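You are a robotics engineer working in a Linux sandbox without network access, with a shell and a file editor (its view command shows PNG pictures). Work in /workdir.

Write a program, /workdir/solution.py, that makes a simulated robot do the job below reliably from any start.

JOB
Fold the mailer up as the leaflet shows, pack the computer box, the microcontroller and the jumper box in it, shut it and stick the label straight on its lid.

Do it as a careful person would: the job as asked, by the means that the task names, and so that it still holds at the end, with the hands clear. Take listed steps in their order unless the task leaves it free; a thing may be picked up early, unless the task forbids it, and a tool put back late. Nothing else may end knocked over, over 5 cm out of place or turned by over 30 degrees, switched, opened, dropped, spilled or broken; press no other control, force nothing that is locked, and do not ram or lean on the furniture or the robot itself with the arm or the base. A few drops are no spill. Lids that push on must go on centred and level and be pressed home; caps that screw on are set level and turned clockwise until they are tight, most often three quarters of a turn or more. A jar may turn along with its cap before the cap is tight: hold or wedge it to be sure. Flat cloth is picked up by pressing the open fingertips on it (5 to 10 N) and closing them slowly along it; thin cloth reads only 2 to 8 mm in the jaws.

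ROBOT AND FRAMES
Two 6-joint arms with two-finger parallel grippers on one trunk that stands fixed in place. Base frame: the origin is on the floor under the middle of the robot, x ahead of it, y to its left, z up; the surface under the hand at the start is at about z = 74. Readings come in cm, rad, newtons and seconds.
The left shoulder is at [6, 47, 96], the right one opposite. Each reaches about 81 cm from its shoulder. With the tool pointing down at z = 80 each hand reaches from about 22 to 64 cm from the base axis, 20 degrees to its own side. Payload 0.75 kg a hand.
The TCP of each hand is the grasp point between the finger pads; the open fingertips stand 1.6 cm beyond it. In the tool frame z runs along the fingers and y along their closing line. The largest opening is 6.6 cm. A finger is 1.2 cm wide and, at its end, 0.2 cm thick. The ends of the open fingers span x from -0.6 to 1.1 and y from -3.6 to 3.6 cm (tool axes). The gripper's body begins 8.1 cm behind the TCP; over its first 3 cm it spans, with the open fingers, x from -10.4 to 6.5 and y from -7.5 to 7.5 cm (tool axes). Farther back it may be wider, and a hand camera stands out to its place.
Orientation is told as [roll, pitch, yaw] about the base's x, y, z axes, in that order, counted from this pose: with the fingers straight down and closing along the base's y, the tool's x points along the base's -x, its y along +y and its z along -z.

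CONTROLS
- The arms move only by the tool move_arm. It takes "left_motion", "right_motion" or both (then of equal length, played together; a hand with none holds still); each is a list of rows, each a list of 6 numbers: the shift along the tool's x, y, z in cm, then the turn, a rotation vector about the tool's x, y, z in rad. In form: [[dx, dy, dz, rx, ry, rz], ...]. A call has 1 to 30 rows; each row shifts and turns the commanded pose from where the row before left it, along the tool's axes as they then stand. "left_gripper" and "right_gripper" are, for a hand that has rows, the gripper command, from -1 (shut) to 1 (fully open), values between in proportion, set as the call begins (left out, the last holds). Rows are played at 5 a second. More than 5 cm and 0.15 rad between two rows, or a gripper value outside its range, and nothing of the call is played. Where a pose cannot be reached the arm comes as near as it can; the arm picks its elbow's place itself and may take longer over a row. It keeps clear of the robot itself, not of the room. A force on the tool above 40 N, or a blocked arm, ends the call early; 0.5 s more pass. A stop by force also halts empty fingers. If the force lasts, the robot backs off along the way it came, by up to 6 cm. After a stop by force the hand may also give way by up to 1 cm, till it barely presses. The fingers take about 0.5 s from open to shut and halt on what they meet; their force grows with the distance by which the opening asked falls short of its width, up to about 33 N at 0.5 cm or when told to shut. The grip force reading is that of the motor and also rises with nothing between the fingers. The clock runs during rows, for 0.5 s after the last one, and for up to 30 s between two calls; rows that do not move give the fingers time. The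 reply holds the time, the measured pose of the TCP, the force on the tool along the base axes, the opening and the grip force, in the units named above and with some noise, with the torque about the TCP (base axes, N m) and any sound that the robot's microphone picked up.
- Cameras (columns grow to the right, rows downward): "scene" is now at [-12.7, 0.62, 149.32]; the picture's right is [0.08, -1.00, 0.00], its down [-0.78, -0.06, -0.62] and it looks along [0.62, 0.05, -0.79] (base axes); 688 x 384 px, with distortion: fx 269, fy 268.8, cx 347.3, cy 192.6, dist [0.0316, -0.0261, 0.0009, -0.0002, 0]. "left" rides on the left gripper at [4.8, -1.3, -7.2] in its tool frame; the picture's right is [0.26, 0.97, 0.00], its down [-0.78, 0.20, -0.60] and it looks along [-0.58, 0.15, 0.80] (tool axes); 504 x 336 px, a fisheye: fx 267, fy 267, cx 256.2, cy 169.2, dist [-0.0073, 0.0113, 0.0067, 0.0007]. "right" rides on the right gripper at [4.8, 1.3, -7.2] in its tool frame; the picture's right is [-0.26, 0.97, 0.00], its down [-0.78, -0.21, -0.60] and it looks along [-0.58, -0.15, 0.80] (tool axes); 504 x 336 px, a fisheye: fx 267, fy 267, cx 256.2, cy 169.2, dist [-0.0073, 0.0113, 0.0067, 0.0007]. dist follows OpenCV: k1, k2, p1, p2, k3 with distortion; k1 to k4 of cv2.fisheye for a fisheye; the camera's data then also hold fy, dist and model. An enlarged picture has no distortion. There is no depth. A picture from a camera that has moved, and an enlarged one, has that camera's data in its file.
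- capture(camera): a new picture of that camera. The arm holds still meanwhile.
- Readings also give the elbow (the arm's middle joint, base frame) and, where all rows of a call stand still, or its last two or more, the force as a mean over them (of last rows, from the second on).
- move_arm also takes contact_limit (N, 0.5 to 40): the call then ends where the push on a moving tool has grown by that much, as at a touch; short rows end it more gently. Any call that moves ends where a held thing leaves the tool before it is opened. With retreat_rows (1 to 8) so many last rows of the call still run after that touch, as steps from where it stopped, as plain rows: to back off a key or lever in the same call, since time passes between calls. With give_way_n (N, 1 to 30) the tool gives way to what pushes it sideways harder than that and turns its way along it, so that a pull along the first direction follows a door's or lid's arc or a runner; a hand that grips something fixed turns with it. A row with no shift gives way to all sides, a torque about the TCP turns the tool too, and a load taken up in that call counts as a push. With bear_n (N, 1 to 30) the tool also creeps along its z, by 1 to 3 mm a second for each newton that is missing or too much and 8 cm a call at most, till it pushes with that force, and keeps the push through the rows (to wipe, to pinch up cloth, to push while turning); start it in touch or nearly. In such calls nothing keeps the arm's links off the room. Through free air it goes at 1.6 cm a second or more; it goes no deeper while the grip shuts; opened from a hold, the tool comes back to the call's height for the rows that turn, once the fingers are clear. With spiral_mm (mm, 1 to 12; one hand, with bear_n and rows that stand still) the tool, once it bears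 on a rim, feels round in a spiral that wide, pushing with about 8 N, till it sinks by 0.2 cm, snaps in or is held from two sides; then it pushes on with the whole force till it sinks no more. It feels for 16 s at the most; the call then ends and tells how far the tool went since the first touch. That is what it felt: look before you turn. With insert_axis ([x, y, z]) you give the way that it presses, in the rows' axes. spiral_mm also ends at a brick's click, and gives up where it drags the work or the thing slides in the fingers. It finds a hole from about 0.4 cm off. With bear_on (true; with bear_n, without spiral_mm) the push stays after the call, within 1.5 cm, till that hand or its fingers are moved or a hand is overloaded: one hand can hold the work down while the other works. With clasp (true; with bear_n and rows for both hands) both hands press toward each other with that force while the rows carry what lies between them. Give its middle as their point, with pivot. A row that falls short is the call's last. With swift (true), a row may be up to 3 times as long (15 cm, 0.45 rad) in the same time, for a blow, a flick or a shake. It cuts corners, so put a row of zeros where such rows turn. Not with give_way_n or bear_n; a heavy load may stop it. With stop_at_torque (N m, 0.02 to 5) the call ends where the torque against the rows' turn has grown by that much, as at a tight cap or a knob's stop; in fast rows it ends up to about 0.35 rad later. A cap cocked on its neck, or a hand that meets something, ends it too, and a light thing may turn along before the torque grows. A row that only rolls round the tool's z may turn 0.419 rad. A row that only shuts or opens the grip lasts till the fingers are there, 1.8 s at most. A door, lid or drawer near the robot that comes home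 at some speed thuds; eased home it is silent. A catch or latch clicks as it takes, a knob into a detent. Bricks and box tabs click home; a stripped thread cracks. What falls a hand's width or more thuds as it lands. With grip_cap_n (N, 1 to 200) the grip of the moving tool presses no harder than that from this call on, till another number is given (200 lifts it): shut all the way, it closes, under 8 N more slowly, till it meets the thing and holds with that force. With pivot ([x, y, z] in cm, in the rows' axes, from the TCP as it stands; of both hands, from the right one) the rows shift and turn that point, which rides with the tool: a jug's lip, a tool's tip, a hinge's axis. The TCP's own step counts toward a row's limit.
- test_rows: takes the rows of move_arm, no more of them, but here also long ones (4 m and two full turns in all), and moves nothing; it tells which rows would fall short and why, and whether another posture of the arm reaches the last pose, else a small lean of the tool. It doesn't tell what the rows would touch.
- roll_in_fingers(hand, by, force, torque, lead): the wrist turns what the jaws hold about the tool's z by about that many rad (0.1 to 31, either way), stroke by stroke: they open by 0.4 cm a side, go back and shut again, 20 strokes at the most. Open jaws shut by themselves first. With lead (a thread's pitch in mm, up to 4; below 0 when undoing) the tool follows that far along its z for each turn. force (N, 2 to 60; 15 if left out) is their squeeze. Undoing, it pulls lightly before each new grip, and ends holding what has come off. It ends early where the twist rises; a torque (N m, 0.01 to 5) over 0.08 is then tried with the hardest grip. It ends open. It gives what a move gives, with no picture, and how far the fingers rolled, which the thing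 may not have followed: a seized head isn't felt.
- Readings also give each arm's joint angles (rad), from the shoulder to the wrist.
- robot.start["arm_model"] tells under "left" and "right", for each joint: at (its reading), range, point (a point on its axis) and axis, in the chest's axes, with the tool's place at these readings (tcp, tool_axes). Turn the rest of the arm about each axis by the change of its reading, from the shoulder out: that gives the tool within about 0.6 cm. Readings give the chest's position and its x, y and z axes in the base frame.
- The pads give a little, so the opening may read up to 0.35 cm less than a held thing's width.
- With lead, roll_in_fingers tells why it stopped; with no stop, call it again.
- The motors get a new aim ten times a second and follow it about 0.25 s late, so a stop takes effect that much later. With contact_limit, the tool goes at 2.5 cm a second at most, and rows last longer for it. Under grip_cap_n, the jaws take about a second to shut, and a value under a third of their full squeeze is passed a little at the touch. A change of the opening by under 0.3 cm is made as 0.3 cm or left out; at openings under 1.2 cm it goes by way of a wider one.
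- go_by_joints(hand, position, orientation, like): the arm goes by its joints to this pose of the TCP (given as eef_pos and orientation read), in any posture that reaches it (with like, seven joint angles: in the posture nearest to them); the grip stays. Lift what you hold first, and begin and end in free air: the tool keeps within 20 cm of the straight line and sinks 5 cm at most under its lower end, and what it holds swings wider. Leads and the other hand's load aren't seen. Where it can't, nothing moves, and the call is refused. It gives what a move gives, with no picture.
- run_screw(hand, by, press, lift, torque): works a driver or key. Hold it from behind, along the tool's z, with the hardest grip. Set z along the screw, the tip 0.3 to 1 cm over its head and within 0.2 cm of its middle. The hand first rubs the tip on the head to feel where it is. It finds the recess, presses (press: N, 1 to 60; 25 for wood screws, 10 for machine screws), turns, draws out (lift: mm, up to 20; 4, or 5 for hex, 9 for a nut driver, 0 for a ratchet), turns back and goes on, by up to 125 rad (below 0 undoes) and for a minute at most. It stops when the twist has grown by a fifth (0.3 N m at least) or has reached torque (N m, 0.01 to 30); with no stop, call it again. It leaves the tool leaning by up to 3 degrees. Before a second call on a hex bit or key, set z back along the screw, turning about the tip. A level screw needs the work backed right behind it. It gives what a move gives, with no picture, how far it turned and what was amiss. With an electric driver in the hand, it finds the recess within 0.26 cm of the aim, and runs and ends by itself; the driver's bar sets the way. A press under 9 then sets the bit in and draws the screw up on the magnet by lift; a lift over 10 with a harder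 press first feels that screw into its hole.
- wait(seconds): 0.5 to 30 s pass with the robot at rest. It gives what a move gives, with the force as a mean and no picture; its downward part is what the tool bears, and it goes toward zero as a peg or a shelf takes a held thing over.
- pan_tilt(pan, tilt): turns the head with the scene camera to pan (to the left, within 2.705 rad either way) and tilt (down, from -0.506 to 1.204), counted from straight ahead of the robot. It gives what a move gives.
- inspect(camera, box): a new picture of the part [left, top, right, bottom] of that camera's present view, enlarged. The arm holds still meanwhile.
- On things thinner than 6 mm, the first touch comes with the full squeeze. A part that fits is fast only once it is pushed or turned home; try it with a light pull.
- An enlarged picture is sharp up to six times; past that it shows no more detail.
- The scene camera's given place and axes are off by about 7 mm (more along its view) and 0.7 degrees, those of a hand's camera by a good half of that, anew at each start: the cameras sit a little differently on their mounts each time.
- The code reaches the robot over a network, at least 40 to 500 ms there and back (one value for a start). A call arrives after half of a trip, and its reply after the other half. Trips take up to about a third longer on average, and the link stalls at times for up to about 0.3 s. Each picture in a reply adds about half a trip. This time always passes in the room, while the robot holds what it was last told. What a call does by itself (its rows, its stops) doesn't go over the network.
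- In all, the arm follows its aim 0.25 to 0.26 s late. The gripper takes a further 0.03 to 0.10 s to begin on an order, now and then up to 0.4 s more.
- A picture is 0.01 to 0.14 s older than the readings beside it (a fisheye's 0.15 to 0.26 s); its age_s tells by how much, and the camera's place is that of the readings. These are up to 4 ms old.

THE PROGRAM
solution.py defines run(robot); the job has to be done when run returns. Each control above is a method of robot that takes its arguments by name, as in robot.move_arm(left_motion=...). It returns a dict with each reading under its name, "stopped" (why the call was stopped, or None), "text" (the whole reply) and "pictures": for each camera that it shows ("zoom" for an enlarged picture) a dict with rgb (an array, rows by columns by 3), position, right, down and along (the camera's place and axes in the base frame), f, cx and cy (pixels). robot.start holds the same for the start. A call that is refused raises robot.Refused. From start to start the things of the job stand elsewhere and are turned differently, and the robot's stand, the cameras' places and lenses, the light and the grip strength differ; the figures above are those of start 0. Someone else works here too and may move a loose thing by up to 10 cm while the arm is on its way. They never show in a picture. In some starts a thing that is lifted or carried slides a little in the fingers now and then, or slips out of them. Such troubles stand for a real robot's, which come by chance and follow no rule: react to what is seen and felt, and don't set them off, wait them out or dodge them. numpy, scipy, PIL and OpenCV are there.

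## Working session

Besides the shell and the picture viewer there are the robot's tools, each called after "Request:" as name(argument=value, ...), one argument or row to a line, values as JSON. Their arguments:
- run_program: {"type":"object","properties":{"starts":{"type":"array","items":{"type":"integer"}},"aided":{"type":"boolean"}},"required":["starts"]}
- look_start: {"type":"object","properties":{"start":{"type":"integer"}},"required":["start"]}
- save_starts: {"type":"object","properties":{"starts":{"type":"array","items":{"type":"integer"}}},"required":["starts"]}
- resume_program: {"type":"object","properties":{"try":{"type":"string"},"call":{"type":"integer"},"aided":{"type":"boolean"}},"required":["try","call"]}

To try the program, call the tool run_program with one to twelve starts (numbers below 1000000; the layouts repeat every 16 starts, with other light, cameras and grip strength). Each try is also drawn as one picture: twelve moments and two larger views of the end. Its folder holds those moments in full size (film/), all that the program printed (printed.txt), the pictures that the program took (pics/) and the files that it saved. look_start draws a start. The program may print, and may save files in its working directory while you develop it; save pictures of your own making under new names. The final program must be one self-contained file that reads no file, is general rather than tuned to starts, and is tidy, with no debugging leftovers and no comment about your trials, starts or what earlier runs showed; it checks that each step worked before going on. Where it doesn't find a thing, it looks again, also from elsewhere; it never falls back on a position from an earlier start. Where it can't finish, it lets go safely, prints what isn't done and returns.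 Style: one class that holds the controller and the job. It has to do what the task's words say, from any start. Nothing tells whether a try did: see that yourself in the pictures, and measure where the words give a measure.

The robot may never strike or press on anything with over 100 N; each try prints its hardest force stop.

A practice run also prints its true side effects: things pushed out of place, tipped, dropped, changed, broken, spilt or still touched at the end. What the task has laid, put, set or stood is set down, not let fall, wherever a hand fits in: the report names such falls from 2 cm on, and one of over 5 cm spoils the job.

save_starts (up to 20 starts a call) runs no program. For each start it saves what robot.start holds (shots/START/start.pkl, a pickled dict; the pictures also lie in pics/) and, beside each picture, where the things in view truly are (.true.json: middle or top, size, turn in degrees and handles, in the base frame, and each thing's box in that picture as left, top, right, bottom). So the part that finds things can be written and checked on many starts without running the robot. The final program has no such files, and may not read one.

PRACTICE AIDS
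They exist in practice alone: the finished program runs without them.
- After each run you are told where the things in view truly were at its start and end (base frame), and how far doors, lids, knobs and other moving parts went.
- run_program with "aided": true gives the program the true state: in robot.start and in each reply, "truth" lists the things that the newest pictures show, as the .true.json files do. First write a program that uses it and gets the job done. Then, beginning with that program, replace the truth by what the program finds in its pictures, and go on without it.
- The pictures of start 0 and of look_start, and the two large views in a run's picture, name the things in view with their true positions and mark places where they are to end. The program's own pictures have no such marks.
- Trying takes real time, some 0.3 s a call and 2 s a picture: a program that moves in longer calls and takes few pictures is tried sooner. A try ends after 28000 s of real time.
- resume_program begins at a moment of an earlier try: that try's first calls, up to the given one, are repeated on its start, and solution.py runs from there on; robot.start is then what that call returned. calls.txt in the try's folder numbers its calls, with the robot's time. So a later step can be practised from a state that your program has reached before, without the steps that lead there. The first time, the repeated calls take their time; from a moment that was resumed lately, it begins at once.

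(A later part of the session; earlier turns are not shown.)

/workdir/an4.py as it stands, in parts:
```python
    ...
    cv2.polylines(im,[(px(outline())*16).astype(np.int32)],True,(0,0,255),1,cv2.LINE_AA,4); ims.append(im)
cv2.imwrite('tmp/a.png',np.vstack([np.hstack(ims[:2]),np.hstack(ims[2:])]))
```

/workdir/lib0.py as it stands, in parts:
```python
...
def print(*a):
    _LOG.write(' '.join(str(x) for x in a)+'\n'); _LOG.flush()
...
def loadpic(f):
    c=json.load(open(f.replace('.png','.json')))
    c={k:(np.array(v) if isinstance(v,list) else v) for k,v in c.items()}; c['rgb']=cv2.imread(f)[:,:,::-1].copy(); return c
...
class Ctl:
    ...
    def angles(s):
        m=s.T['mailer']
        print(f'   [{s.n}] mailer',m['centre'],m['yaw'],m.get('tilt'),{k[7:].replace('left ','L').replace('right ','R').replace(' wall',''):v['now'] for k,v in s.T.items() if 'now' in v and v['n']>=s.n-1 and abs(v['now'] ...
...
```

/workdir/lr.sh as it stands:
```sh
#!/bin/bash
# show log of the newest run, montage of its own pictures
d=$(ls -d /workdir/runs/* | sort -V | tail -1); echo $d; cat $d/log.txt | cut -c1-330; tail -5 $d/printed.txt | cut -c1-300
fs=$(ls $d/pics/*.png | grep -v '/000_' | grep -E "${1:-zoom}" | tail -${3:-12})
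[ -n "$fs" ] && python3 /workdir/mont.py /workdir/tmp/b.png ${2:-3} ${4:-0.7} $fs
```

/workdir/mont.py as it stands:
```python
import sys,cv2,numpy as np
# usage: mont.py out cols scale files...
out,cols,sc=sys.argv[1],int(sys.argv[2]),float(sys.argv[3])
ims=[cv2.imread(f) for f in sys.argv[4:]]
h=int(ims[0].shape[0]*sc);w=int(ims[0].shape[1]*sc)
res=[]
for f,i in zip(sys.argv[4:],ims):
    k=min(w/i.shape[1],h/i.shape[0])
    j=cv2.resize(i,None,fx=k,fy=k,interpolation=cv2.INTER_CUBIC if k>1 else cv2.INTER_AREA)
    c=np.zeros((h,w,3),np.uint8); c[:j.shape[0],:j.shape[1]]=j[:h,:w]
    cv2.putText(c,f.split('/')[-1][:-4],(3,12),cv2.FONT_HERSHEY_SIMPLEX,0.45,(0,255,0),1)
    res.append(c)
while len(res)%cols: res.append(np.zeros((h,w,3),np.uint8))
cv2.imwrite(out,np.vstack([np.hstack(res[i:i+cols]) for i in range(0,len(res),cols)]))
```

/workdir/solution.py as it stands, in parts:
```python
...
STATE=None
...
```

```bash
mkdir -p /workdir/src && cd /workdir && cat > src/a_head.py <<'E'
"""Fold a mailer, pack three boxes in it, shut it and label it.

Lengths are in cm, angles in degrees unless they are joint angles. The mailer's frame has its origin on the table under
the middle of the base, x toward the lid and y to the left. A hand is named by its side: +1 is left, -1 is right.
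"""
import cv2
import numpy as np
from scipy.ndimage import map_coordinates
from scipy.optimize import least_squares
from scipy.spatial.transform import Rotation

LEFT, RIGHT = 1, -1
NAME = {LEFT: 'left', RIGHT: 'right'}
TABLE = 74.0
JOINTS = [0, 1, 3, 4, 5, 6]
DOWN = np.diag([-1.0, 1.0, -1.0])
TIP = np.array([0.25, 0.0, 1.6])
STIFFNESS = np.array([80.0, 190, 260, 130, 100, 50])

CARD = 0.3
HALF_OUTLINE = [(-11.97, 1.6), (-11.97, 8.5), (-11.65, 8.5), (-11.65, 11.4), (-10.3, 13.65), (-5.85, 13.65), (-5.6, 13.7),
                (-5.6, 15.8), (-5.35, 15.8), (-5.2, 21.95), (-3.9, 21.95), (-3.9, 22.2), (-2.1, 22.2), (-2.1, 21.95),
                (2.1, 21.95), (2.1, 22.2), (3.9, 22.2), (3.9, 21.95), (5.2, 21.95), (5.35, 15.8), (5.6, 15.8), (5.6, 13.7),
                (5.85, 13.65), (10.3, 13.65), (11.65, 11.4), (11.65, 8.5), (11.97, 8.5), (12.2, 7.64), (12.8, 9.7),
                (14.6, 11.7), (17.0, 13.0), (20.2, 13.0), (22.8, 7.64), (23.0, 7.2), (27.5, 7.2), (28.6, 6.0), (28.6, 0.0)]
OUTLINE = np.array(HALF_OUTLINE + [(x, -y) for x, y in HALF_OUTLINE[::-1]])


def vec(*values):
    return np.array(values, float)


def unit(v):
    return np.asarray(v, float) / np.linalg.norm(v)


def rot(v):
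    return cv2.Rodrigues(np.asarray(v, float))[0]


def rotvec(R):
    return cv2.Rodrigues(np.asarray(R, float))[0].ravel() if np.trace(R) > -0.9 else Rotation.from_matrix(R).as_rotvec()


def about(axis, degrees):
    return rot(np.eye(3)['xyz'.index(axis)] * np.radians(degrees))


def sind(degrees):
    return np.sin(np.radians(degrees))


def cosd(degrees):
    return np.cos(np.radians(degrees))


def lean(azimuth, tilt, roll=0):
    """Tool axes with the fingers leaning toward an azimuth. At roll 0 they close level, the camera on the lower side."""
    return about('z', azimuth) @ about('y', -tilt) @ DOWN @ about('z', roll)


def project(cam, points):
    X = (np.atleast_2d(points) - cam['position']) @ cam['axes']
    if cam['fisheye']:
        r = np.hypot(X[:, 0], X[:, 1]) + 1e-9
        t = np.arctan2(r, X[:, 2])
        xy = X[:, :2] * (t * np.polyval([*cam['dist'][::-1], 1], t * t) / r)[:, None]
    else:
        k1, k2, p1, p2, k3 = cam['dist']
        x, y = (X[:, :2] / np.maximum(X[:, 2:], 1e-3)).T
        r = np.minimum(x * x + y * y, 3)
        g = 1 + r * (k1 + r * (k2 + r * k3))
        xy = np.c_[x * g + 2 * p1 * x * y + p2 * (r + 2 * x * x), y * g + p1 * (r + 2 * y * y) + 2 * p2 * x * y]
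    return xy * cam['focus'] + cam['centre']


def shifted(cam, change, pivot=None):
    """The camera, turned about a pivot (itself by default) by change[3:] and shifted by change[:3]."""
    R = rot(change[3:6])
    pivot = cam['position'] if pivot is None else pivot
    return dict(cam, position=pivot + R @ (cam['position'] - pivot) + change[:3], axes=R @ cam['axes'])


def sample(image, pixels):
    return map_coordinates(image, [pixels[..., 1], pixels[..., 0]], order=1, mode='nearest')


class Setback(Exception):
    """A step that did not work out."""


class MailerJob:
    def __init__(self, robot):
        self.robot = robot
        self.reading = dict(robot.start)
        self.chain = {h: self.read_chain(h) for h in NAME}
        self.offset = {h: np.zeros(6) for h in NAME}
        self.mount = {h: np.zeros(6) for h in NAME}
        self.scene_error = np.zeros(6)
        self.play = {h: np.zeros(6) for h in NAME}
        self.command, self.goal = {}, {}
        for h in NAME:
            self.resync(h)
        self.scene = None
        self.place = vec(0, 0, 0)
E
cat > src/b_arm.py <<'E'

    # ---- arms ----

    def call(self, control, **arguments):
        reply = getattr(self.robot, control)(**arguments)
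        self.reading.update(reply)
        return reply

    def read_chain(self, h):
        model, chest = self.reading['arm_model'][NAME[h]], vec(*self.reading['chest position'])
        u, _, w = np.linalg.svd(np.array(model['tool_axes']).T)
        return dict(at=np.array(model['at'])[JOINTS], range=np.array(model['range'])[JOINTS], tcp=model['tcp'] + chest,
                    point=np.array(model['point'])[JOINTS] + chest, axis=[unit(model['axis'][j]) for j in JOINTS], R=u @ w)

    def forward(self, h, q):
        """TCP, tool axes, joint places and joint axes at these joint angles."""
        chain, R, t, places, axes = self.chain[h], np.eye(3), np.zeros(3), np.empty((6, 3)), np.empty((6, 3))
        for j in range(6):
            places[j], axes[j] = R @ chain['point'][j] + t, R @ chain['axis'][j]
            R = R @ rot(chain['axis'][j] * (q[j] - chain['at'][j]))
            t = places[j] - R @ chain['point'][j]
        return R @ chain['tcp'] + t, R @ chain['R'], places, axes

    def inverse(self, h, p, R, q):
        """The joint angles near q that bring the tool to a pose, or None."""
        low, high = (self.chain[h]['range'] + self.offset[h][:, None] + [0.04, -0.04]).T
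        for _ in range(60):
            here, axes_here, places, axes = self.forward(h, q)
            miss = np.r_[p - here, 20 * rotvec(R @ axes_here.T)]
            if miss @ miss < 1e-4:
                break
            J = np.r_[np.cross(axes, here - places).T, 20 * axes.T]
            step = np.linalg.solve(J.T @ J + 0.3 * np.eye(6), J.T @ miss)
            q = np.clip(q + step * min(1, 0.4 / np.abs(step).max()), low, high)
        return q if miss @ miss < 0.01 else None

    def posture(self, h, p, R):
        """Joint angles for a pose in the arm's usual posture, or None."""
        chain = self.chain[h]
        wrist = p - 20 * R[:, 2] - chain['point'][1]
        if np.linalg.norm(wrist) > 59.5:
            return None
        q = vec(np.arctan2(-h * wrist[1], wrist[0]), 0.4, 1.6, 0, 1, 0)
        for _ in range(6):
            _, _, places, axes = self.forward(h, q)
            J = np.cross(axes[:3], places[4] - places[:3]).T
            q[:3] += np.clip(np.linalg.solve(J.T @ J + np.eye(3), J.T @ (p - 20 * R[:, 2] - places[4])), -0.5, 0.5)
        _, _, places, axes = self.forward(h, q)
        forearm = unit(places[4] - places[3])
        hinge = np.cross(forearm, R[:, 2])
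        q[3] = np.arctan2(np.cross(axes[4], hinge) @ axes[3], axes[4] @ hinge)
        q[4] = np.arccos(np.clip(forearm @ R[:, 2], -1, 1))
        _, now, _, axes = self.forward(h, q)
        q[5] = rotvec(R @ now.T) @ axes[5]
        return self.inverse(h, p, R, q)

    def joints(self, h):
        return np.array(self.reading[NAME[h] + '_joint angles'])[JOINTS] + self.offset[h]

    def pose(self, h):
        return self.forward(h, self.joints(h))[:2]

    def force(self, h):
        return vec(*self.reading[NAME[h] + '_contact_force'])

    def width(self, h):
        return self.reading[NAME[h] + '_grip_width']

    def resync(self, h):
        """Take the measured pose as the commanded one, as the robot does after a stop."""
        turn = Rotation.from_euler('xyz', self.reading[NAME[h] + '_orientation']).as_matrix()
        self.command[h] = vec(*self.reading[NAME[h] + '_eef_pos']), turn @ DOWN
        self.goal[h] = self.joints(h), np.zeros(3)

    def order(self, h, q, push):
        """The pose to command so that the soft joints come to rest at q while the tool pushes with a force."""
        p, _, places, axes = self.forward(h, q)
        weight = np.zeros(6)
        for mass, middle, count in ((0.8, (places[1] + places[2]) / 2, 2), (0.85, (places[2] + places[4]) / 2, 3),
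                                    (0.95, (places[4] + p) / 2, 6)):
            weight[:count] += mass * 0.0981 * (np.cross(middle - places[:count], [0, 0, -1]) * axes[:count]).sum(1)
        sag = weight * vec(0, 2.45, 2.55, 2.5, 12, 0)
        friction = vec(5.5, 0, 0, 3.3, 3, 5.5) + np.abs(weight) * vec(0, 1.68, 2.25, 0, 0, 0)
        load = np.cross(axes, p - places) @ push / 100
        return self.forward(h, q - self.offset[h] + (friction * self.play[h] - sag) / 1000 + load / STIFFNESS)[:2]

    def way(self, point, R, push=(0, 0, 0), by=TIP):
        """A waypoint that brings the tool's point `by` to a point; point, axes and push are in the mailer's frame."""
        turn = about('z', self.place[2])
        return self.to_world(point) - turn @ R @ by, turn @ R, turn @ vec(*push), by

    def to_world(self, points, place=None):
        x, y, yaw = self.place if place is None else place
        return np.asarray(points, float) @ about('z', yaw).T + (x, y, TABLE)

    def to_mailer(self, points):
        return (np.asarray(points, float) - (*self.place[:2], TABLE)) @ about('z', self.place[2])

    def tip(self, h, by=TIP):
        p, R = self.pose(h)
        return self.to_mailer(p + R @ by)

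    def move(self, ways, speed=12, turn=0.6, rest=0, **options):
        """Lead the hands through their waypoints on straight lines; the hands keep step with each other."""
        ways = {h: w if isinstance(w, list) else [w] for h, w in ways.items()}
        paths = {h: [self.goal[h]] for h in ways}
        for i in range(max(map(len, ways.values()))):
            legs = {}
            for h, w in ways.items():
                (p, R, _, _), (goal, axes, push, by) = self.forward(h, paths[h][-1][0]), w[min(i, len(w) - 1)]
                legs[h] = p + R @ by, goal + axes @ by, R, rotvec(R.T @ axes), paths[h][-1][1], push, by
            count = max(max(np.linalg.norm(b - a) / speed, np.linalg.norm(swing) / turn, np.linalg.norm(g - f) / 25)
                        for a, b, _, swing, f, g, _ in legs.values())
            count = max(1, int(np.ceil(5 * count - 0.05)))
            for h, (a, b, R, swing, f, g, by) in legs.items():
                for t in np.arange(1, count + 1) / count:
                    axes = R @ rot(swing * t)
                    q = self.inverse(h, a + (b - a) * t - axes @ by, axes, paths[h][-1][0])
                    if q is None:
                        raise Setback(f'the {NAME[h]} hand cannot reach {(a + (b - a) * t).round(1)}')
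                    paths[h].append((q, f + (g - f) * t))
        return self.run_paths({h: path[1:] + path[-1:] * rest for h, path in paths.items()}, **options)

    def swing(self, targets, rest=0, **options):
        """Bring the hands to joint angles through free air, every joint at an even pace."""
        count = 1
        for h, q in targets.items():
            poses = [self.forward(h, a) for a in np.linspace(self.goal[h][0], q, 9)]
            for (p, R, _, _), (p2, R2, _, _) in zip(poses, poses[1:]):
                count = max(count, 8 * np.linalg.norm(p2 - p) / 4.2, 8 * np.linalg.norm(rotvec(R.T @ R2)) / 0.14)
        steps = {h: list(np.linspace(self.goal[h][0], q, int(np.ceil(count)) + 1)[1:]) + [q] * rest for h, q in targets.items()}
        return self.run_paths({h: [(q, np.zeros(3)) for q in path] for h, path in steps.items()}, **options)

    def run_paths(self, paths, grip=None, **options):
        """Play lists of (joint angles, push) as rows. Returns whether they ran to their end."""
        for first in range(0, len(next(iter(paths.values()))), 30):
            arguments = {NAME[h] + '_gripper': float(np.clip(width / 3.3 - 1, -1, 1)) for h, width in (grip or {}).items()}
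            for h, path in paths.items():
                rows, (p, R) = [], self.command[h]
                for q, push in path[first:first + 30]:
                    self.play[h] = np.clip(self.play[h] + (q - self.goal[h][0]) / 0.002, -1, 1)
                    self.goal[h] = q, push
                    target, axes = self.order(h, q, push)
                    shift, swing = R.T @ (target - p), rotvec(R.T @ axes)
                    shift *= min(1, 4.9 / (np.linalg.norm(shift) + 1e-9))
                    swing *= min(1, 0.148 / (np.linalg.norm(swing) + 1e-9))
                    rows.append([*map(float, shift), *map(float, swing)])
                    p, R = p + R @ shift, R @ rot(swing)
                arguments[NAME[h] + '_motion'], self.command[h] = rows, (p, R)
            reply = self.call('move_arm', **arguments, **options)
            if reply['stopped'] or 'out of reach' in reply['text']:
                for h in paths:
                    self.resync(h)
                return False
        return True

    def jump(self, h, p, R):
        """Go by the robot's own joint motion, which also makes the commanded pose exactly known."""
        orientation = Rotation.from_matrix(R @ DOWN).as_euler('xyz')
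        self.call('go_by_joints', hand=NAME[h], position=[float(v) for v in p], orientation=[float(v) for v in orientation])
        self.resync(h)
        self.command[h] = p, R
E
cat > src/c_see.py <<'E'

    # ---- pictures ----

    @staticmethod
    def camera(picture):
        return dict(rgb=picture['rgb'], position=vec(*picture['position']), fisheye=picture.get('model') == 'fisheye',
                    axes=np.c_[picture['right'], picture['down'], picture['along']], dist=list(picture.get('dist', [0] * 5)),
                    focus=vec(picture['f'], picture.get('fy', picture['f'])), centre=vec(picture['cx'], picture['cy']))

    def corrected(self, h, q, cam, offset, mount):
        """A hand's camera, moved from where it is read to where the joint offsets and its mount truly put it."""
        (p, R, _, _), (p2, R2, _, _) = self.forward(h, q), self.forward(h, q + offset)
        cam = shifted(cam, np.r_[R @ mount[:3], R @ mount[3:]])
        return shifted(cam, np.r_[p2 - p, rotvec(R2 @ R.T)], p)

    def hand_view(self, h):
        cam = self.camera(self.call('capture', camera=NAME[h])['pictures'][NAME[h]])
        return self.corrected(h, self.joints(h) - self.offset[h], cam, self.offset[h], self.mount[h])

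    def aim_head(self, pan, tilt):
        self.call('pan_tilt', pan=pan, tilt=tilt)
        self.scene = self.camera(self.call('capture', camera='scene')['pictures']['scene'])

    def scene_view(self, points):
        """An enlarged scene picture that holds all these points."""
        pixels, size = project(self.scene, points), vec(*self.scene['rgb'].shape[1::-1])
        half = size / 2 * np.clip((np.ptp(pixels, axis=0) / size).max(), 1 / 6, 1)
        middle = np.clip((pixels.min(0) + pixels.max(0)) / 2, half, size - half)
        box = [int(v) for v in np.r_[middle - half, middle + half]]
        return shifted(self.camera(self.call('inspect', camera='scene', box=box)['pictures']['zoom']), self.scene_error)

    @staticmethod
    def brownness(cam):
        """How much redder than blue each pixel is, and how bright."""
        if 'brown' not in cam:
            rgb = cv2.GaussianBlur(cam['rgb'].astype(np.float32), (0, 0), 0.8)
            cam['light'] = rgb.sum(2)
            cam['brown'] = (rgb[..., 0] - rgb[..., 2]) / (cam['light'] + 30)
        return cam['brown'], cam['light']

    @staticmethod
    def outline_samples(step=0.6):
        """Points along the flat blank's outline and the outward normals there."""
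        points, normals = [], []
        for a, b in zip(OUTLINE, OUTLINE[1:]):
            length, along = np.linalg.norm(b - a), unit(b - a + 1e-9)
            for d in np.linspace(0.4, length - 0.4, max(0, int((length - 0.4) / step))):
                points.append((*(a + along * d), CARD))
                normals.append((-along[1], along[0], 0))
        return np.array(points), np.array(normals)

    def match_outline(self, cam, place, reach):
        """Find where the card ends beside each point of the blank's outline: (points, pixels, pixel normals)."""
        brown, light = self.brownness(cam)
        points, normals = self.outline_samples()
        normals = normals @ about('z', place[2]).T
        points[((cam['position'] - self.to_world(points, place)) * normals).sum(1) > 0, 2] = 0
        world = self.to_world(points, place)
        pixels = project(cam, world)
        across = (project(cam, world + 0.1 * np.cross(normals, [0, 0, 1])) - pixels)[:, ::-1] * [-1, 1]
        across /= np.linalg.norm(across, axis=1)[:, None] + 1e-9
        across *= np.sign(((project(cam, world + 0.1 * normals) - pixels) * across).sum(1))[:, None]
        steps = np.arange(-reach - 3, reach + 3.1, 0.5)
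        line = pixels[:, None] + across[:, None] * steps[:, None]
        b, lit = sample(brown, line), sample(light, line) > 0.3 * np.percentile(light, 75)
        drop = (b[:, :-8] + b[:, 2:-6] - b[:, 6:-2] - b[:, 8:]) / 2 * lit[:, 8:] * lit[:, :-8]
        best = drop.argmax(1)
        good = (drop.max(1) > 0.04) & (best > 0) & (best < drop.shape[1] - 1)
        good &= (pixels > 4).all(1) & (pixels < vec(*brown.shape[::-1]) - 4).all(1)
        return points[good], (pixels + across * steps[best + 4][:, None])[good], across[good]

    def outline_misses(self, cam, place, matches):
        points, pixels, across = matches
        return ((project(cam, self.to_world(points, place)) - pixels) * across).sum(1)

    def search_blank(self, cam):
        """The flat blank's rough place, from its shape in a top view of the table."""
        x, y = np.meshgrid(np.arange(0, 85, 0.5), np.arange(-55, 55, 0.5), indexing='ij')
        brown, light = (sample(image, project(cam, np.c_[x.ravel(), y.ravel(), np.full(x.size, TABLE)])).reshape(x.shape)
                        for image in self.brownness(cam))
        lit = light > 0.5 * np.percentile(light, 70)
        grey, card = np.percentile(brown[lit & (np.abs(y) < 30) & (x < 60)], [20, 80])
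        vote = (np.clip(2 * (brown - grey) / (card - grey) - 1, -1, 1) * lit).astype(np.float32)
        best = (0, None)
        for yaw in range(-45, 46, 3):
            corners = OUTLINE @ about('z', yaw)[:2, :2].T * 2 + (48, 60)
            inside = cv2.fillPoly(np.zeros((116, 120), np.float32), [corners[:, ::-1].round().astype(np.int32)], 1)
            shape = 2 * inside - cv2.dilate(inside, np.ones((9, 9)))
            score = cv2.matchTemplate(vote, shape, cv2.TM_CCORR) / np.abs(shape).sum()
            i, j = np.unravel_index(score.argmax(), score.shape)
            if score[i, j] > best[0]:
                best = score[i, j], vec(x[i + 48, 0], y[0, j + 60], yaw)
        return best[1] if best[0] > 0.4 else None

    def fit_blank(self, cam, place):
        """The flat blank's exact place near a rough one, or None."""
        for reach in (14, 7, 3, 3):
            matches = self.match_outline(cam, place, reach)
            if len(matches[0]) < 40:
                return None
            fit = least_squares(lambda p: self.outline_misses(cam, p, matches), place, loss='cauchy', f_scale=reach / 3)
            place = fit.x
        return place if (np.abs(fit.fun) < 2).sum() > 70 else None

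    def fit_camera(self, cam):
        """Outline matches in a picture from a camera whose pose is known only to some degrees."""
        self.brownness(cam)
        turns = np.radians(np.mgrid[-9:10:3, -9:10:3, -9:10:3].reshape(3, -1).T)
        points, normals = self.outline_samples(1.5)
        inner, outer = (self.to_world(points + side * normals) for side in (-0.9, 0.9))

        def contrast(turn):
            moved = shifted(cam, np.r_[0, 0, 0, turn])
            a, b = project(moved, inner), project(moved, outer)
            lit = np.minimum(sample(cam['light'], a), sample(cam['light'], b)) > 0.3 * bright
            return (np.clip(sample(cam['brown'], a) - sample(cam['brown'], b), -0.1, 0.1) * lit).sum()

        bright, tries = np.percentile(cam['light'], 75), []
        for turn in sorted(turns, key=contrast)[-3:]:
            change = np.r_[0, 0, 0, turn]
            for reach in (20, 10, 5, 3):
                matches = self.match_outline(shifted(cam, change), self.place, reach)
                fit = least_squares(lambda c: np.r_[self.outline_misses(shifted(cam, c), self.place, matches), c[:3] / 2, c[3:] * 7],
                                    change, loss='cauchy', f_scale=max(0.7, reach / 5), x_scale=[1, 1, 1, .03, .03, .03], max_nfev=8)
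                change = fit.x
            tries.append(tuple(part[np.abs(fit.fun[:-6]) < 2] for part in matches))
        return max(tries, key=lambda matches: len(matches[0]))

    def solve_calibration(self, scene, shots):
        """Fit joint offsets, camera mounts and the blank's place to all pictures. Returns the share of points that fit."""
        spread = np.r_[[0.04] * 6, [0.3] * 3, [0.006] * 3]
        spread = np.r_[spread, spread, [0.5] * 3, [0.008] * 3, 3, 3, 5]
        start = np.r_[np.zeros(30), self.place]

        def cameras(z):
            arm = {LEFT: z[:12], RIGHT: z[12:24]}
            return [shifted(scene, z[24:30])] + [self.corrected(h, q, cam, arm[h][:6], arm[h][6:]) for h, q, cam in shots]

        def misses(z):
            parts = [self.outline_misses(cam, z[30:], found) for cam, found in zip(cameras(z), matches)]
            return np.concatenate(parts + [2 * (z - start) / spread])

        matches = [self.match_outline(scene, self.place, 4)] + [self.fit_camera(cam) for _, _, cam in shots]
        z = least_squares(misses, start, loss='soft_l1', f_scale=3, x_scale=spread, max_nfev=12).x
        matches = [self.match_outline(cam, z[30:], 5) for cam in cameras(z)]
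        fit = least_squares(misses, z, loss='soft_l1', x_scale=spread, max_nfev=8)
        z = fit.x
        for h, part in ((LEFT, z[:12]), (RIGHT, z[12:24])):
            self.goal[h] = self.goal[h][0] + part[:6] - self.offset[h], self.goal[h][1]
            self.offset[h], self.mount[h] = part[:6], part[6:]
        self.scene_error, self.place = z[24:30], z[30:]
        return min((np.abs(self.outline_misses(cam, self.place, found)) < 2.5).sum() / max(len(found[0]), 70)
                   for cam, found in zip(cameras(z), matches))
E
cat > off1.py <<'E'
import glob,re,ast,pickle,time,sys,types,json
exec(''.join(open(f).read() for f in sorted(glob.glob('src/[a-c]_*.py'))))
np.set_printoptions(precision=2,suppress=True,linewidth=200)
from lib0 import loadpic
for s in (3,1,12):
    st=pickle.load(open(f'shots/{s}/start.pkl','rb')); d=f'runs/019_start{s}'
    sh=[l for l in open(d+'/log.txt') if l.startswith('shot')]
    fs=[f for f in sorted(glob.glob(d+'/pics/*.png')) if re.search('left|right',f) and '000_' not in f]
    for sel in (range(13),(0,2,3,4,7),(0,2,3,4,7,11)):
        J=MailerJob(types.SimpleNamespace(start=st)); t=time.time()
        p=J.search_blank(J.camera(loadpic(d+'/pics/004_scene.png'))); z=J.camera(loadpic(d+'/pics/005_zoom.png')); J.place=J.fit_blank(z,p); p1=J.place
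        shots=[]
        for h in NAME:
            mine=[(l,f) for l,f in zip(sh,fs) if l.split()[2]==NAME[h]]
            for i in sel:
                if i>=len(mine): continue
                l,f=mine[i]; q=np.array(ast.literal_eval(re.findall(r'\[.*?\]',l)[0]))[JOINTS]; shots.append((h,q,J.camera(loadpic(f))))
        r=J.solve_calibration(z,shots)
        print(s,len(shots),p,p1,J.place,round(r,2),'t',round(time.time()-t,1),'scene',J.scene_error[:3],np.degrees(J.scene_error[3:]))
        for h in NAME:
            out=[]
            for tip,R in (((34,8*h,76),lean(0,0)),((34,14*h,74),lean(-90*h,45,-90*h)),((50,20*h,76),lean(-30*h,10)),((34,2*h,78),lean(0,15,180))):
                q=J.posture(h,vec(*tip),R); out.append(None if q is None else (J.forward(h,q+J.offset[h])[0]-J.forward(h,q)[0]).round(2).tolist())
            print('    ',np.degrees(J.offset[h]).round(1),J.mount[h][:3],out)
E
python3 off1.py
```

```text
3 26 [35.   0.5 -6. ] [34.72  0.53 -4.91] [34.85 -0.21 -5.08] 0.86 t 6.7 scene [ 0.42  0.07 -0.52] [-0.32 -0.01 -0.37]
     [ 1.8 -0.2  0.3 -3.  -2.7 -0.9] [ 0.11  0.08 -0.26] [[-0.11, -1.13, 0.13], [-1.15, 0.0, -0.67], [0.18, -1.29, 0.29], [-0.51, -1.48, 0.4]]
     [-2.4 -0.2 -0.3  6.1  1.2 -1.7] [ 0.41 -0.12 -0.52] [[0.2, -0.16, 0.39], [2.6, -0.4, 0.98], [0.31, -0.59, 0.33], [0.27, -0.71, -0.03]]
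3 10 [35.   0.5 -6. ] [34.72  0.53 -4.91] [34.95 -0.19 -5.  ] 0.96 t 2.6 scene [ 0.53  0.04 -0.53] [-0.34 -0.01 -0.29]
     [ 1.8  0.  -0.  -3.  -2.6 -0.9] [ 0.14  0.08 -0.37] [[-0.03, -1.16, 0.02], [-1.07, -0.04, -0.77], [0.27, -1.28, 0.18], [-0.43, -1.52, 0.29]]
     [-2.3  0.2 -0.8  6.   1.2 -1.6] [ 0.44 -0.12 -0.66] [[0.28, -0.07, 0.24], [2.68, -0.29, 0.84], [0.42, -0.52, 0.18], [0.34, -0.6, -0.17]]
3 12 [35.   0.5 -6. ] [34.72  0.53 -4.91] [34.95 -0.18 -4.96] 0.96 t 3.0 scene [ 0.53  0.05 -0.53] [-0.35 -0.01 -0.26]
     [ 1.7 -0.1  0.1 -3.  -2.7 -0.9] [ 0.13  0.08 -0.31] [[-0.03, -1.12, 0.09], [-1.07, 0.01, -0.71], [0.26, -1.25, 0.25], [-0.42, -1.48, 0.35]]
     [-2.3  0.1 -0.7  6.   1.2 -1.6] [ 0.41 -0.13 -0.63] [[0.28, -0.07, 0.26], [2.67, -0.29, 0.86], [0.42, -0.52, 0.2], [0.34, -0.6, -0.14]]
1 26 [ 35.  -3. -18.] [ 34.76  -3.27 -17.62] [ 34.33  -3.57 -17.75] 0.87 t 6.1 scene [ 0.06 -0.05 -0.15] [-0.08  0.22 -0.17]
     [-0.2  0.3 -0.7  1.1  0.3  0.2] [ 0.06 -0.12  0.19] [[0.02, -0.26, 0.02], [0.57, -0.25, 0.15], [0.15, -0.18, 0.02], [-0.01, -0.16, -0.04]]
     [ 0.1 -0.   0.2 -1.5  0.3 -4.9] [-0.19 -0.15  0.55] [[0.15, -0.38, -0.06], [-0.49, -0.07, -0.09], [-0.04, -0.34, -0.09], [0.24, -0.27, 0.03]]
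1 10 [ 35.  -3. -18.] [ 34.76  -3.27 -17.62] [ 34.28  -3.6  -17.73] 0.94 t 2.6 scene [ 0.04 -0.09 -0.12] [-0.09  0.24 -0.15]
     [-0.2  0.3 -0.6  1.1  0.3  0.3] [ 0.05 -0.12  0.2 ] [[-0.02, -0.28, 0.04], [0.53, -0.27, 0.16], [0.12, -0.21, 0.03], [-0.06, -0.18, -0.03]]
     [ 0.1  0.   0.2 -1.5  0.3 -4.9] [-0.17 -0.14  0.52] [[0.15, -0.4, -0.08], [-0.5, -0.08, -0.11], [-0.05, -0.37, -0.12], [0.24, -0.29, -0.0]]
1 12 [ 35.  -3. -18.] [ 34.76  -3.27 -17.62] [ 34.27  -3.63 -17.84] 0.94 t 3.0 scene [ 0.02 -0.04 -0.14] [-0.09  0.23 -0.26]
     [-0.1  0.3 -0.7  1.1  0.3  0.3] [ 0.05 -0.12  0.19] [[-0.02, -0.31, 0.01], [0.53, -0.31, 0.14], [0.13, -0.25, 0.01], [-0.07, -0.21, -0.05]]
     [ 0.1 -0.2  0.4 -1.5  0.3 -4.9] [-0.19 -0.16  0.58] [[0.13, -0.45, 0.01], [-0.53, -0.16, -0.04], [-0.09, -0.41, -0.02], [0.23, -0.35, 0.09]]
12 25 [ 31.5 -12.5   3. ] [ 31.26 -12.86   2.89] [ 30.34 -12.25   1.82] 0.87 t 6.3 scene [-0.07  0.62 -0.5 ] [ 0.31  0.14 -0.86]
     [ 0.3  0.2  0.4 -1.  -2.  -4.5] [-0.39  0.35 -0.33] [[0.19, -0.31, -0.32], [-0.32, 0.54, -0.75], [0.25, -0.27, -0.23], [0.02, -0.48, -0.25]]
     [-2.2 -0.4  0.4  5.  -0.1 -3.2] [ 0.42  0.07 -0.67] [[0.34, -0.3, 0.21], [2.04, -0.88, 0.49], [0.36, -0.71, 0.2], [0.39, -0.69, -0.12]]
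12 10 [ 31.5 -12.5   3. ] [ 31.26 -12.86   2.89] [ 30.34 -12.26   1.79] 0.97 t 2.8 scene [-0.05  0.6  -0.46] [ 0.33  0.17 -0.88]
     [ 0.3  0.2  0.4 -1.  -2.  -4.5] [-0.42  0.31 -0.34] [[0.2, -0.33, -0.33], [-0.3, 0.53, -0.76], [0.27, -0.28, -0.24], [0.03, -0.5, -0.25]]
     [-2.1 -0.4  0.4  4.9 -0.1 -3.2] [ 0.45  0.06 -0.69] [[0.32, -0.29, 0.19], [2.01, -0.86, 0.48], [0.34, -0.69, 0.18], [0.37, -0.68, -0.13]]
12 12 [ 31.5 -12.5   3. ] [ 31.26 -12.86   2.89] [ 30.29 -12.21   1.99] 0.93 t 3.0 scene [-0.16  0.52 -0.5 ] [ 0.32  0.15 -0.69]
     [ 0.3 -0.2  0.8 -0.9 -2.1 -4.4] [-0.41  0.31 -0.17] [[0.11, -0.24, -0.14], [-0.41, 0.64, -0.6], [0.15, -0.23, -0.05], [-0.05, -0.41, -0.07]]
     [-2.  -0.2  0.3  4.9 -0.  -3.2] [ 0.43  0.06 -0.73] [[0.26, -0.22, 0.14], [1.97, -0.78, 0.43], [0.31, -0.6, 0.12], [0.29, -0.61, -0.19]]
```

```bash
cd /workdir && cat > src/d_survey.py <<'E'

    # ---- getting to know the scene ----

    def blank_view(self, place):
        corners = [(x, y, 0) for x in (-14, 31) for y in (-25, 25)]
        return self.scene_view(self.to_world(corners, place))

    def find_blank(self):
        """The flat blank's place and an enlarged picture of it."""
        for pan, tilt in ((0, 0.9), (0.25, 0.8), (-0.25, 1.0)):
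            self.aim_head(pan, tilt)
            rough = self.search_blank(shifted(self.scene, self.scene_error))
            if rough is not None:
                view = self.blank_view(rough)
                place = self.fit_blank(view, rough)
                if place is not None:
                    return place, view
        raise Setback('the flat mailer was not found')

    def calibrate(self):
        """Look at the flat blank from several postures and work out where hands and cameras truly are."""
        views = [((0, 13, 14), 0, 0, 0), ((0, 18, 12), -95, 45, -90), ((2, 18, 12), -95, 45, 0), ((4, 14, 14), -90, 15, 90),
                 ((2, 15, 13), -60, 25, 0), ((2, 15, 14), -15, 30, 0)]
        for _ in range(3):
            for h in NAME:
                self.jump(h, vec(30, 30 * h, 100), DOWN)
            self.scene_error = np.zeros(6)
            self.place, scene = self.find_blank()
            middle, shots = vec(max(self.place[0], 32), np.clip(self.place[1], -8, 8), TABLE), []
            for point, azimuth, tilt, roll in views:
                axes = {h: lean(azimuth * h, tilt, roll * h) for h in NAME}
                targets = {h: self.posture(h, middle + vec(1, h, 1) * point - axes[h] @ TIP, axes[h]) for h in NAME}
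                targets = {h: q for h, q in targets.items() if q is not None}
                self.swing(targets, rest=1)
                for h in targets:
                    picture = self.call('capture', camera=NAME[h])['pictures'][NAME[h]]
                    shots.append((h, self.joints(h) - self.offset[h], self.camera(picture)))
            if self.solve_calibration(scene, shots) > 0.7:
                return
        raise Setback('the hands could not be calibrated on the blank')
E
cat > dev.py <<'E'

import pickle, json, builtins
np.set_printoptions(precision=2, suppress=True, linewidth=200)
_LOG=open('log.txt','a')
def print(*a):
    _LOG.write(' '.join(str(x) for x in a)+'\n'); _LOG.flush()
class Dev(MailerJob):
    def __init__(s,robot,state=None):
        s.n=0; s.T={}; s.x={}
        if state is None: super().__init__(robot)
        else:
            s.__dict__.update(state); s.robot=robot; s.reading={**state['reading'],**robot.start}
        s.take(s.reading)
    def take(s,o):
        t=o.get('truth')
        if t:
            for a in (t['things'] if isinstance(t,dict) else t): s.T[a['name']]=dict(a,n=s.n)
    def call(s,control,**k):
        o=super().call(control,**k); s.n+=1; s.take(o)
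        if control=='move_arm':
            odd=[l for l in o['text'].split('\n') if not l.startswith(('time_s','left_','right_','chest','head','left joints allow','right joints allow','truth','stops so far'))]
            if odd: print('   NOTE',s.n,odd)
        return o
    def mark(s,tag=''):
        d={k:v for k,v in s.__dict__.items() if k!='robot'}
        d['reading']={k:v for k,v in s.reading.items() if k not in('pictures','truth')}
        if d['scene']: d['scene']={k:(np.zeros_like(v) if k=='rgb' else v) for k,v in d['scene'].items() if k not in('brown','light')}
        pickle.dump(d,open(f'state_{s.n}.pkl','wb')); print(f'== mark {s.n} {tag} t={s.reading["time_s"]}')
    def show(s,tag='',hands=(1,-1),by=TIP):
        t=f'[{s.n}] {tag} t={s.reading["time_s"]}'
        for h in hands:
            p,R=s.pose(h); t+=f' | {NAME[h][0]} tip{s.tip(h,by)} d{(p-s.forward(h,s.goal[h][0])[0]).round(2)} F{s.force(h).round(0)} w{s.width(h)}'
        if s.reading.get('stopped'): t+=' STOP '+str(s.reading['stopped'])
        print(t)
    def angles(s,tag=''):
        m=s.T.get('mailer')
        if m: print(f'   [{s.n}] {tag} mailer',m['centre'],m['yaw']+90,m.get('tilt'),{k[7:].replace('left ','L').replace('right ','R').replace(' wall',''):v['now'] for k,v in s.T.items() if 'now' in v and v['n']>=s.n and abs(v['now'])>0.6})
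    def look(s,p=(3,0,3),r=12,tag=''):
        v=s.scene_view(s.to_world(np.array(p)+np.array([(r,r,0),(-r,-r,0),(r,-r,0),(-r,r,0)])*[0.55,1,1])); s.angles(tag); return v
E
cat > build.py <<'E'
import sys,glob,base64,zlib
src=''.join(open(f).read() for f in sorted(glob.glob('src/[a-y]_*.py')))
if sys.argv[1:2]==['final']:
    open('solution.py','w').write(src+open('src/z_run.py').read()); sys.exit()
st='None'
if len(sys.argv)>2:
    b=base64.b64encode(zlib.compress(open(f'runs/{sys.argv[1]}/state_{sys.argv[2]}.pkl','rb').read())).decode()
    st=f'pickle.loads(__import__("zlib").decompress(__import__("base64").b64decode("{b}")))'
s=src+open('dev.py').read()+'\nSTATE='+st+'\n'+open('exp.py').read()
compile(s,'solution.py','exec'); open('solution.py','w').write(s)
E
cat > exp.py <<'E'
def run(robot):
    c=Dev(robot,STATE); c.calibrate(); print(c.place,c.T['mailer'],{h:np.degrees(c.offset[h]) for h in NAME},c.mount,c.scene_error); c.mark('cal')
    c.swing({-1:c.posture(-1,vec(30,-30,100),DOWN)})
    out=[]
    for R,w in ((lean(-90,75,0),6.6),(lean(-90,75,0),0),(lean(-90,75,-57),0),(lean(-90,75,-90),0),(lean(-90,75,33),6.6),(lean(-90,75,-147),6.6)):
        p,Rw,_,_=c.way((8,2,22),R); q=c.posture(1,p,Rw)
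        if q is None: print('no'); continue
        c.swing({1:q},grip={1:w},rest=2); v=c.look((8,12,22),15); out.append((c.pose(1),c.width(1),v))
    pickle.dump(out,open('hand.pkl','wb'))
E
python3 build.py
```

```text
(no output)
```

Request:
run_program(
  starts=[3],
  aided=true,
)

```text
start 3: the program ran to its end; ended at 48 s after 36 calls; force stops 0; side effects: none; picture: runs/020_start3/film.png
truly, at the start (base frame, cm): mailer middle [34.5, -0.3, 74.1], turned -94.0 degrees; computer box middle [49.2, 21.6, 74.8], turned -86.0 degrees; mailer inside top [34.9, -0.3, 74.3], turned -94.0 degrees; microcontroller middle [29.3, -25.9, 74.8], turned 1.0 degrees; jumper box middle [62.8, 24.2, 74.8], turned -38.0 degrees; label middle [47.9, -23.3, 81.6], turned -80.0 degrees; mailer left wall top middle [35.7, 15.2, 74.1], turned to 0.0 degrees (shut 90.0, open 0.0); mailer left outer wall middle [35.4, 11.7, 74.1], turned to -0.0 degrees (shut 90.0, open 0.0); mailer left inner wall middle [35.9, 18.6, 74.1], turned to 0.0 degrees (shut 90.0, open 0.0); mailer left back ear middle [44.0, 10.0, 74.1], turned to 0.0 degrees (shut 90.0, open 0.0); mailer left front ear middle [26.7, 11.4, 74.1], turned to -0.0 degrees (shut 90.0, open 0.0); mailer right inner wall middle [33.1, -19.1, 74.1], turned to 0.0 degrees (shut 90.0, open 0.0); mailer right wall top middle [33.4, -15.7, 74.1], turned to 0.0 degrees (shut 90.0, open 0.0); mailer right outer wall middle [33.6, -12.2, 74.1], turned to -0.0 degrees (shut 90.0, open 0.0); mailer left lid wing middle [52.7, 8.4, 74.1], turned to 0.0 degrees (shut 90.0, open 0.0); mailer back wall middle [43.3, -0.9, 74.1], turned to -0.0 degrees (shut 90.0, open 0.0)
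truly, at the end (base frame, cm): mailer middle [34.5, -0.3, 74.1], turned -94.0 degrees; computer box middle [49.2, 21.6, 74.8], turned -86.0 degrees; mailer inside top [34.9, -0.3, 74.3], turned -94.0 degrees; microcontroller middle [29.3, -25.9, 74.8], turned 1.0 degrees; jumper box middle [62.8, 24.2, 74.8], turned -38.0 degrees; label middle [47.9, -23.3, 81.6], turned -80.0 degrees; mailer back wall middle [43.3, -0.9, 74.1], turned to -0.0 degrees (shut 90.0, open 0.0); mailer left back ear middle [44.0, 10.0, 74.1], turned to 0.0 degrees (shut 90.0, open 0.0); mailer lid middle [51.9, -1.6, 74.1], turned to -0.0 degrees (shut 90.0, open 0.0); mailer left lid wing middle [52.7, 8.4, 74.1], turned to 0.0 degrees (shut 90.0, open 0.0); mailer left outer wall middle [35.4, 11.7, 74.1], turned to -0.0 degrees (shut 90.0, open 0.0); mailer left wall top middle [35.7, 15.2, 74.1], turned to 0.0 degrees (shut 90.0, open 0.0); mailer right back ear middle [42.3, -11.9, 74.1], turned to 0.0 degrees (shut 90.0, open 0.0); red thumb nut middle [42.5, -42.8, 79.3], turned -90.0 degrees; mailer right lid wing middle [51.2, -11.6, 74.1], turned to 0.0 degrees (shut 90.0, open 0.0); mailer left inner wall middle [35.9, 18.6, 74.1], turned to 0.0 degrees (shut 90.0, open 0.0)
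truly, parts that move: mailer left wall top turns from 90 (shut) to 0 (open) degrees: 0 at the start, 0 to 0 on the way, 0 at the end; mailer left outer wall turns from 90 (shut) to 0 (open) degrees: -0 at the start, -0 to -0 on the way, -0 at the end; mailer left inner wall turns from 90 (shut) to 0 (open) degrees: 0 at the start, 0 to 0 on the way, 0 at the end; mailer left back ear turns from 90 (shut) to 0 (open) degrees: 0 at the start, 0 to 0 on the way, 0 at the end; mailer left front ear turns from 90 (shut) to 0 (open) degrees: -0 at the start, -0 to -0 on the way, -0 at the end; mailer right inner wall turns from 90 (shut) to 0 (open) degrees: 0 at the start, 0 to 0 on the way, 0 at the end; mailer right wall top turns from 90 (shut) to 0 (open) degrees: 0 at the start, 0 to 0 on the way, 0 at the end; mailer right outer wall turns from 90 (shut) to 0 (open) degrees: -0 at the start, -0 to -0 on the way, -0 at the end
```

```bash
cd /workdir; ./lr.sh zoom 2 6 1.0
```

```text
/workdir/runs/020_start3
[34.96 -0.26 -5.22] {'name': 'mailer', 'centre': [34.5, -0.3, 74.1], 'size': [17.6, 11.3, 0.3], 'yaw': -94.0, 'tilt': 0, 'foot_top_z': [74.0, 74.3], 'n': 23} {1: array([ 1.89,  0.65, -0.6 , -3.21, -2.38, -0.92]), -1: array([-2.45, -0.04, -0.57,  6.02,  1.26, -1.53])} {1: array([ 0.15,  0.11, -0.68,  0.  , -0.  , -0.  ]), -1: arr
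== mark 23 cal t=22.0
   [26]  mailer [34.5, -0.3, 74.1] -4.0 0 {}
   [28]  mailer [34.5, -0.3, 74.1] -4.0 0 {}
   [30]  mailer [34.5, -0.3, 74.1] -4.0 0 {}
   [32]  mailer [34.5, -0.3, 74.1] -4.0 0 {}
   [34]  mailer [34.5, -0.3, 74.1] -4.0 0 {}
   [36]  mailer [34.5, -0.3, 74.1] -4.0 0 {}
```

View /workdir/tmp/b.png

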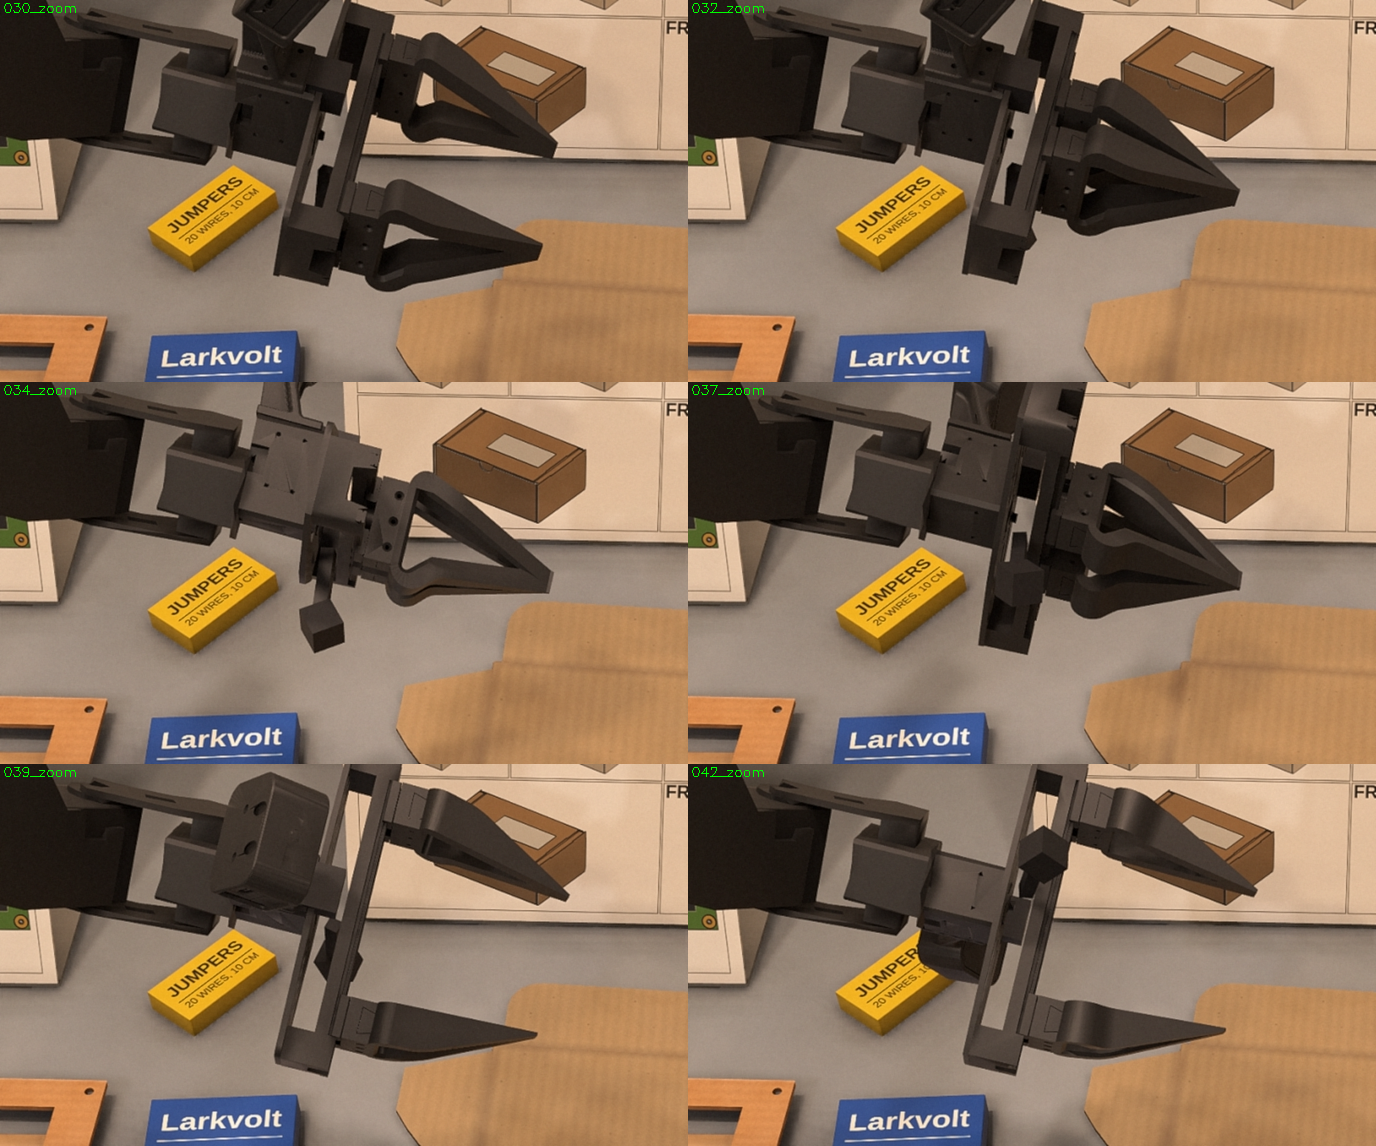

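```bash
cd /workdir; cat > load.py <<'E'
import glob,re,ast,pickle,time,sys,types,json
exec(''.join(open(f).read() for f in sorted(glob.glob('/workdir/src/[a-y]_*.py'))))
np.set_printoptions(precision=2,suppress=True,linewidth=200)
def loadpic(f):
    c=json.load(open(f.replace('.png','.json'))); c['rgb']=cv2.imread(f)[:,:,::-1].copy(); return c
def job(run,n):
    J=MailerJob.__new__(MailerJob); J.__dict__.update(pickle.load(open(f'/workdir/runs/{run}/state_{n}.pkl','rb'))); return J
E
cat > an8.py <<'E'
from load import *
D=pickle.load(open('runs/020_start3/hand.pkl','rb'))
def rect(i,ax,off,s=34):
    (p,R),w,v=D[i]; a,z=np.meshgrid(np.arange(-11,9,1/s),np.arange(-18,3,1/s),indexing='ij')
    P=np.zeros((a.size,3)); P[:,ax]=a.ravel(); P[:,2]=z.ravel(); P[:,1-ax]=off
    U=project(v,p+P@R.T).reshape(*a.shape,2).astype(np.float32); im=cv2.remap(v['rgb'],U[...,0],U[...,1],cv2.INTER_CUBIC)[:,:,::-1]
    im=(255*(im/255)**0.6).astype(np.uint8).copy()
    for k in range(-10,9,2):
        cv2.line(im,(0,(k+11)*s),(im.shape[1],(k+11)*s),(0,255,0) if k else (0,0,255),1); cv2.putText(im,str(k),(2,(k+11)*s-2),0,0.5,(0,0,255),1)
    for k in range(-18,3,2):
        cv2.line(im,((k+18)*s,0),((k+18)*s,im.shape[0]),(0,255,0) if k else (0,0,255),1); cv2.putText(im,str(k),((k+18)*s+2,12),0,0.5,(0,0,255),1)
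    print(i,w,R.T@unit(v['position']-p)); return im
cv2.imwrite('tmp/a.png',np.vstack([np.hstack([rect(2,0,0),rect(4,1,0)]),np.hstack([rect(5,1,0),rect(3,0,0)])]))
E
python3 an8.py
```

```text
2 0.0 [ 0.23 -0.97 -0.08]
4 6.6 [-0.97 -0.22 -0.08]
5 6.6 [ 0.97  0.23 -0.08]
3 0.0 [ 0.72 -0.69 -0.08]
```

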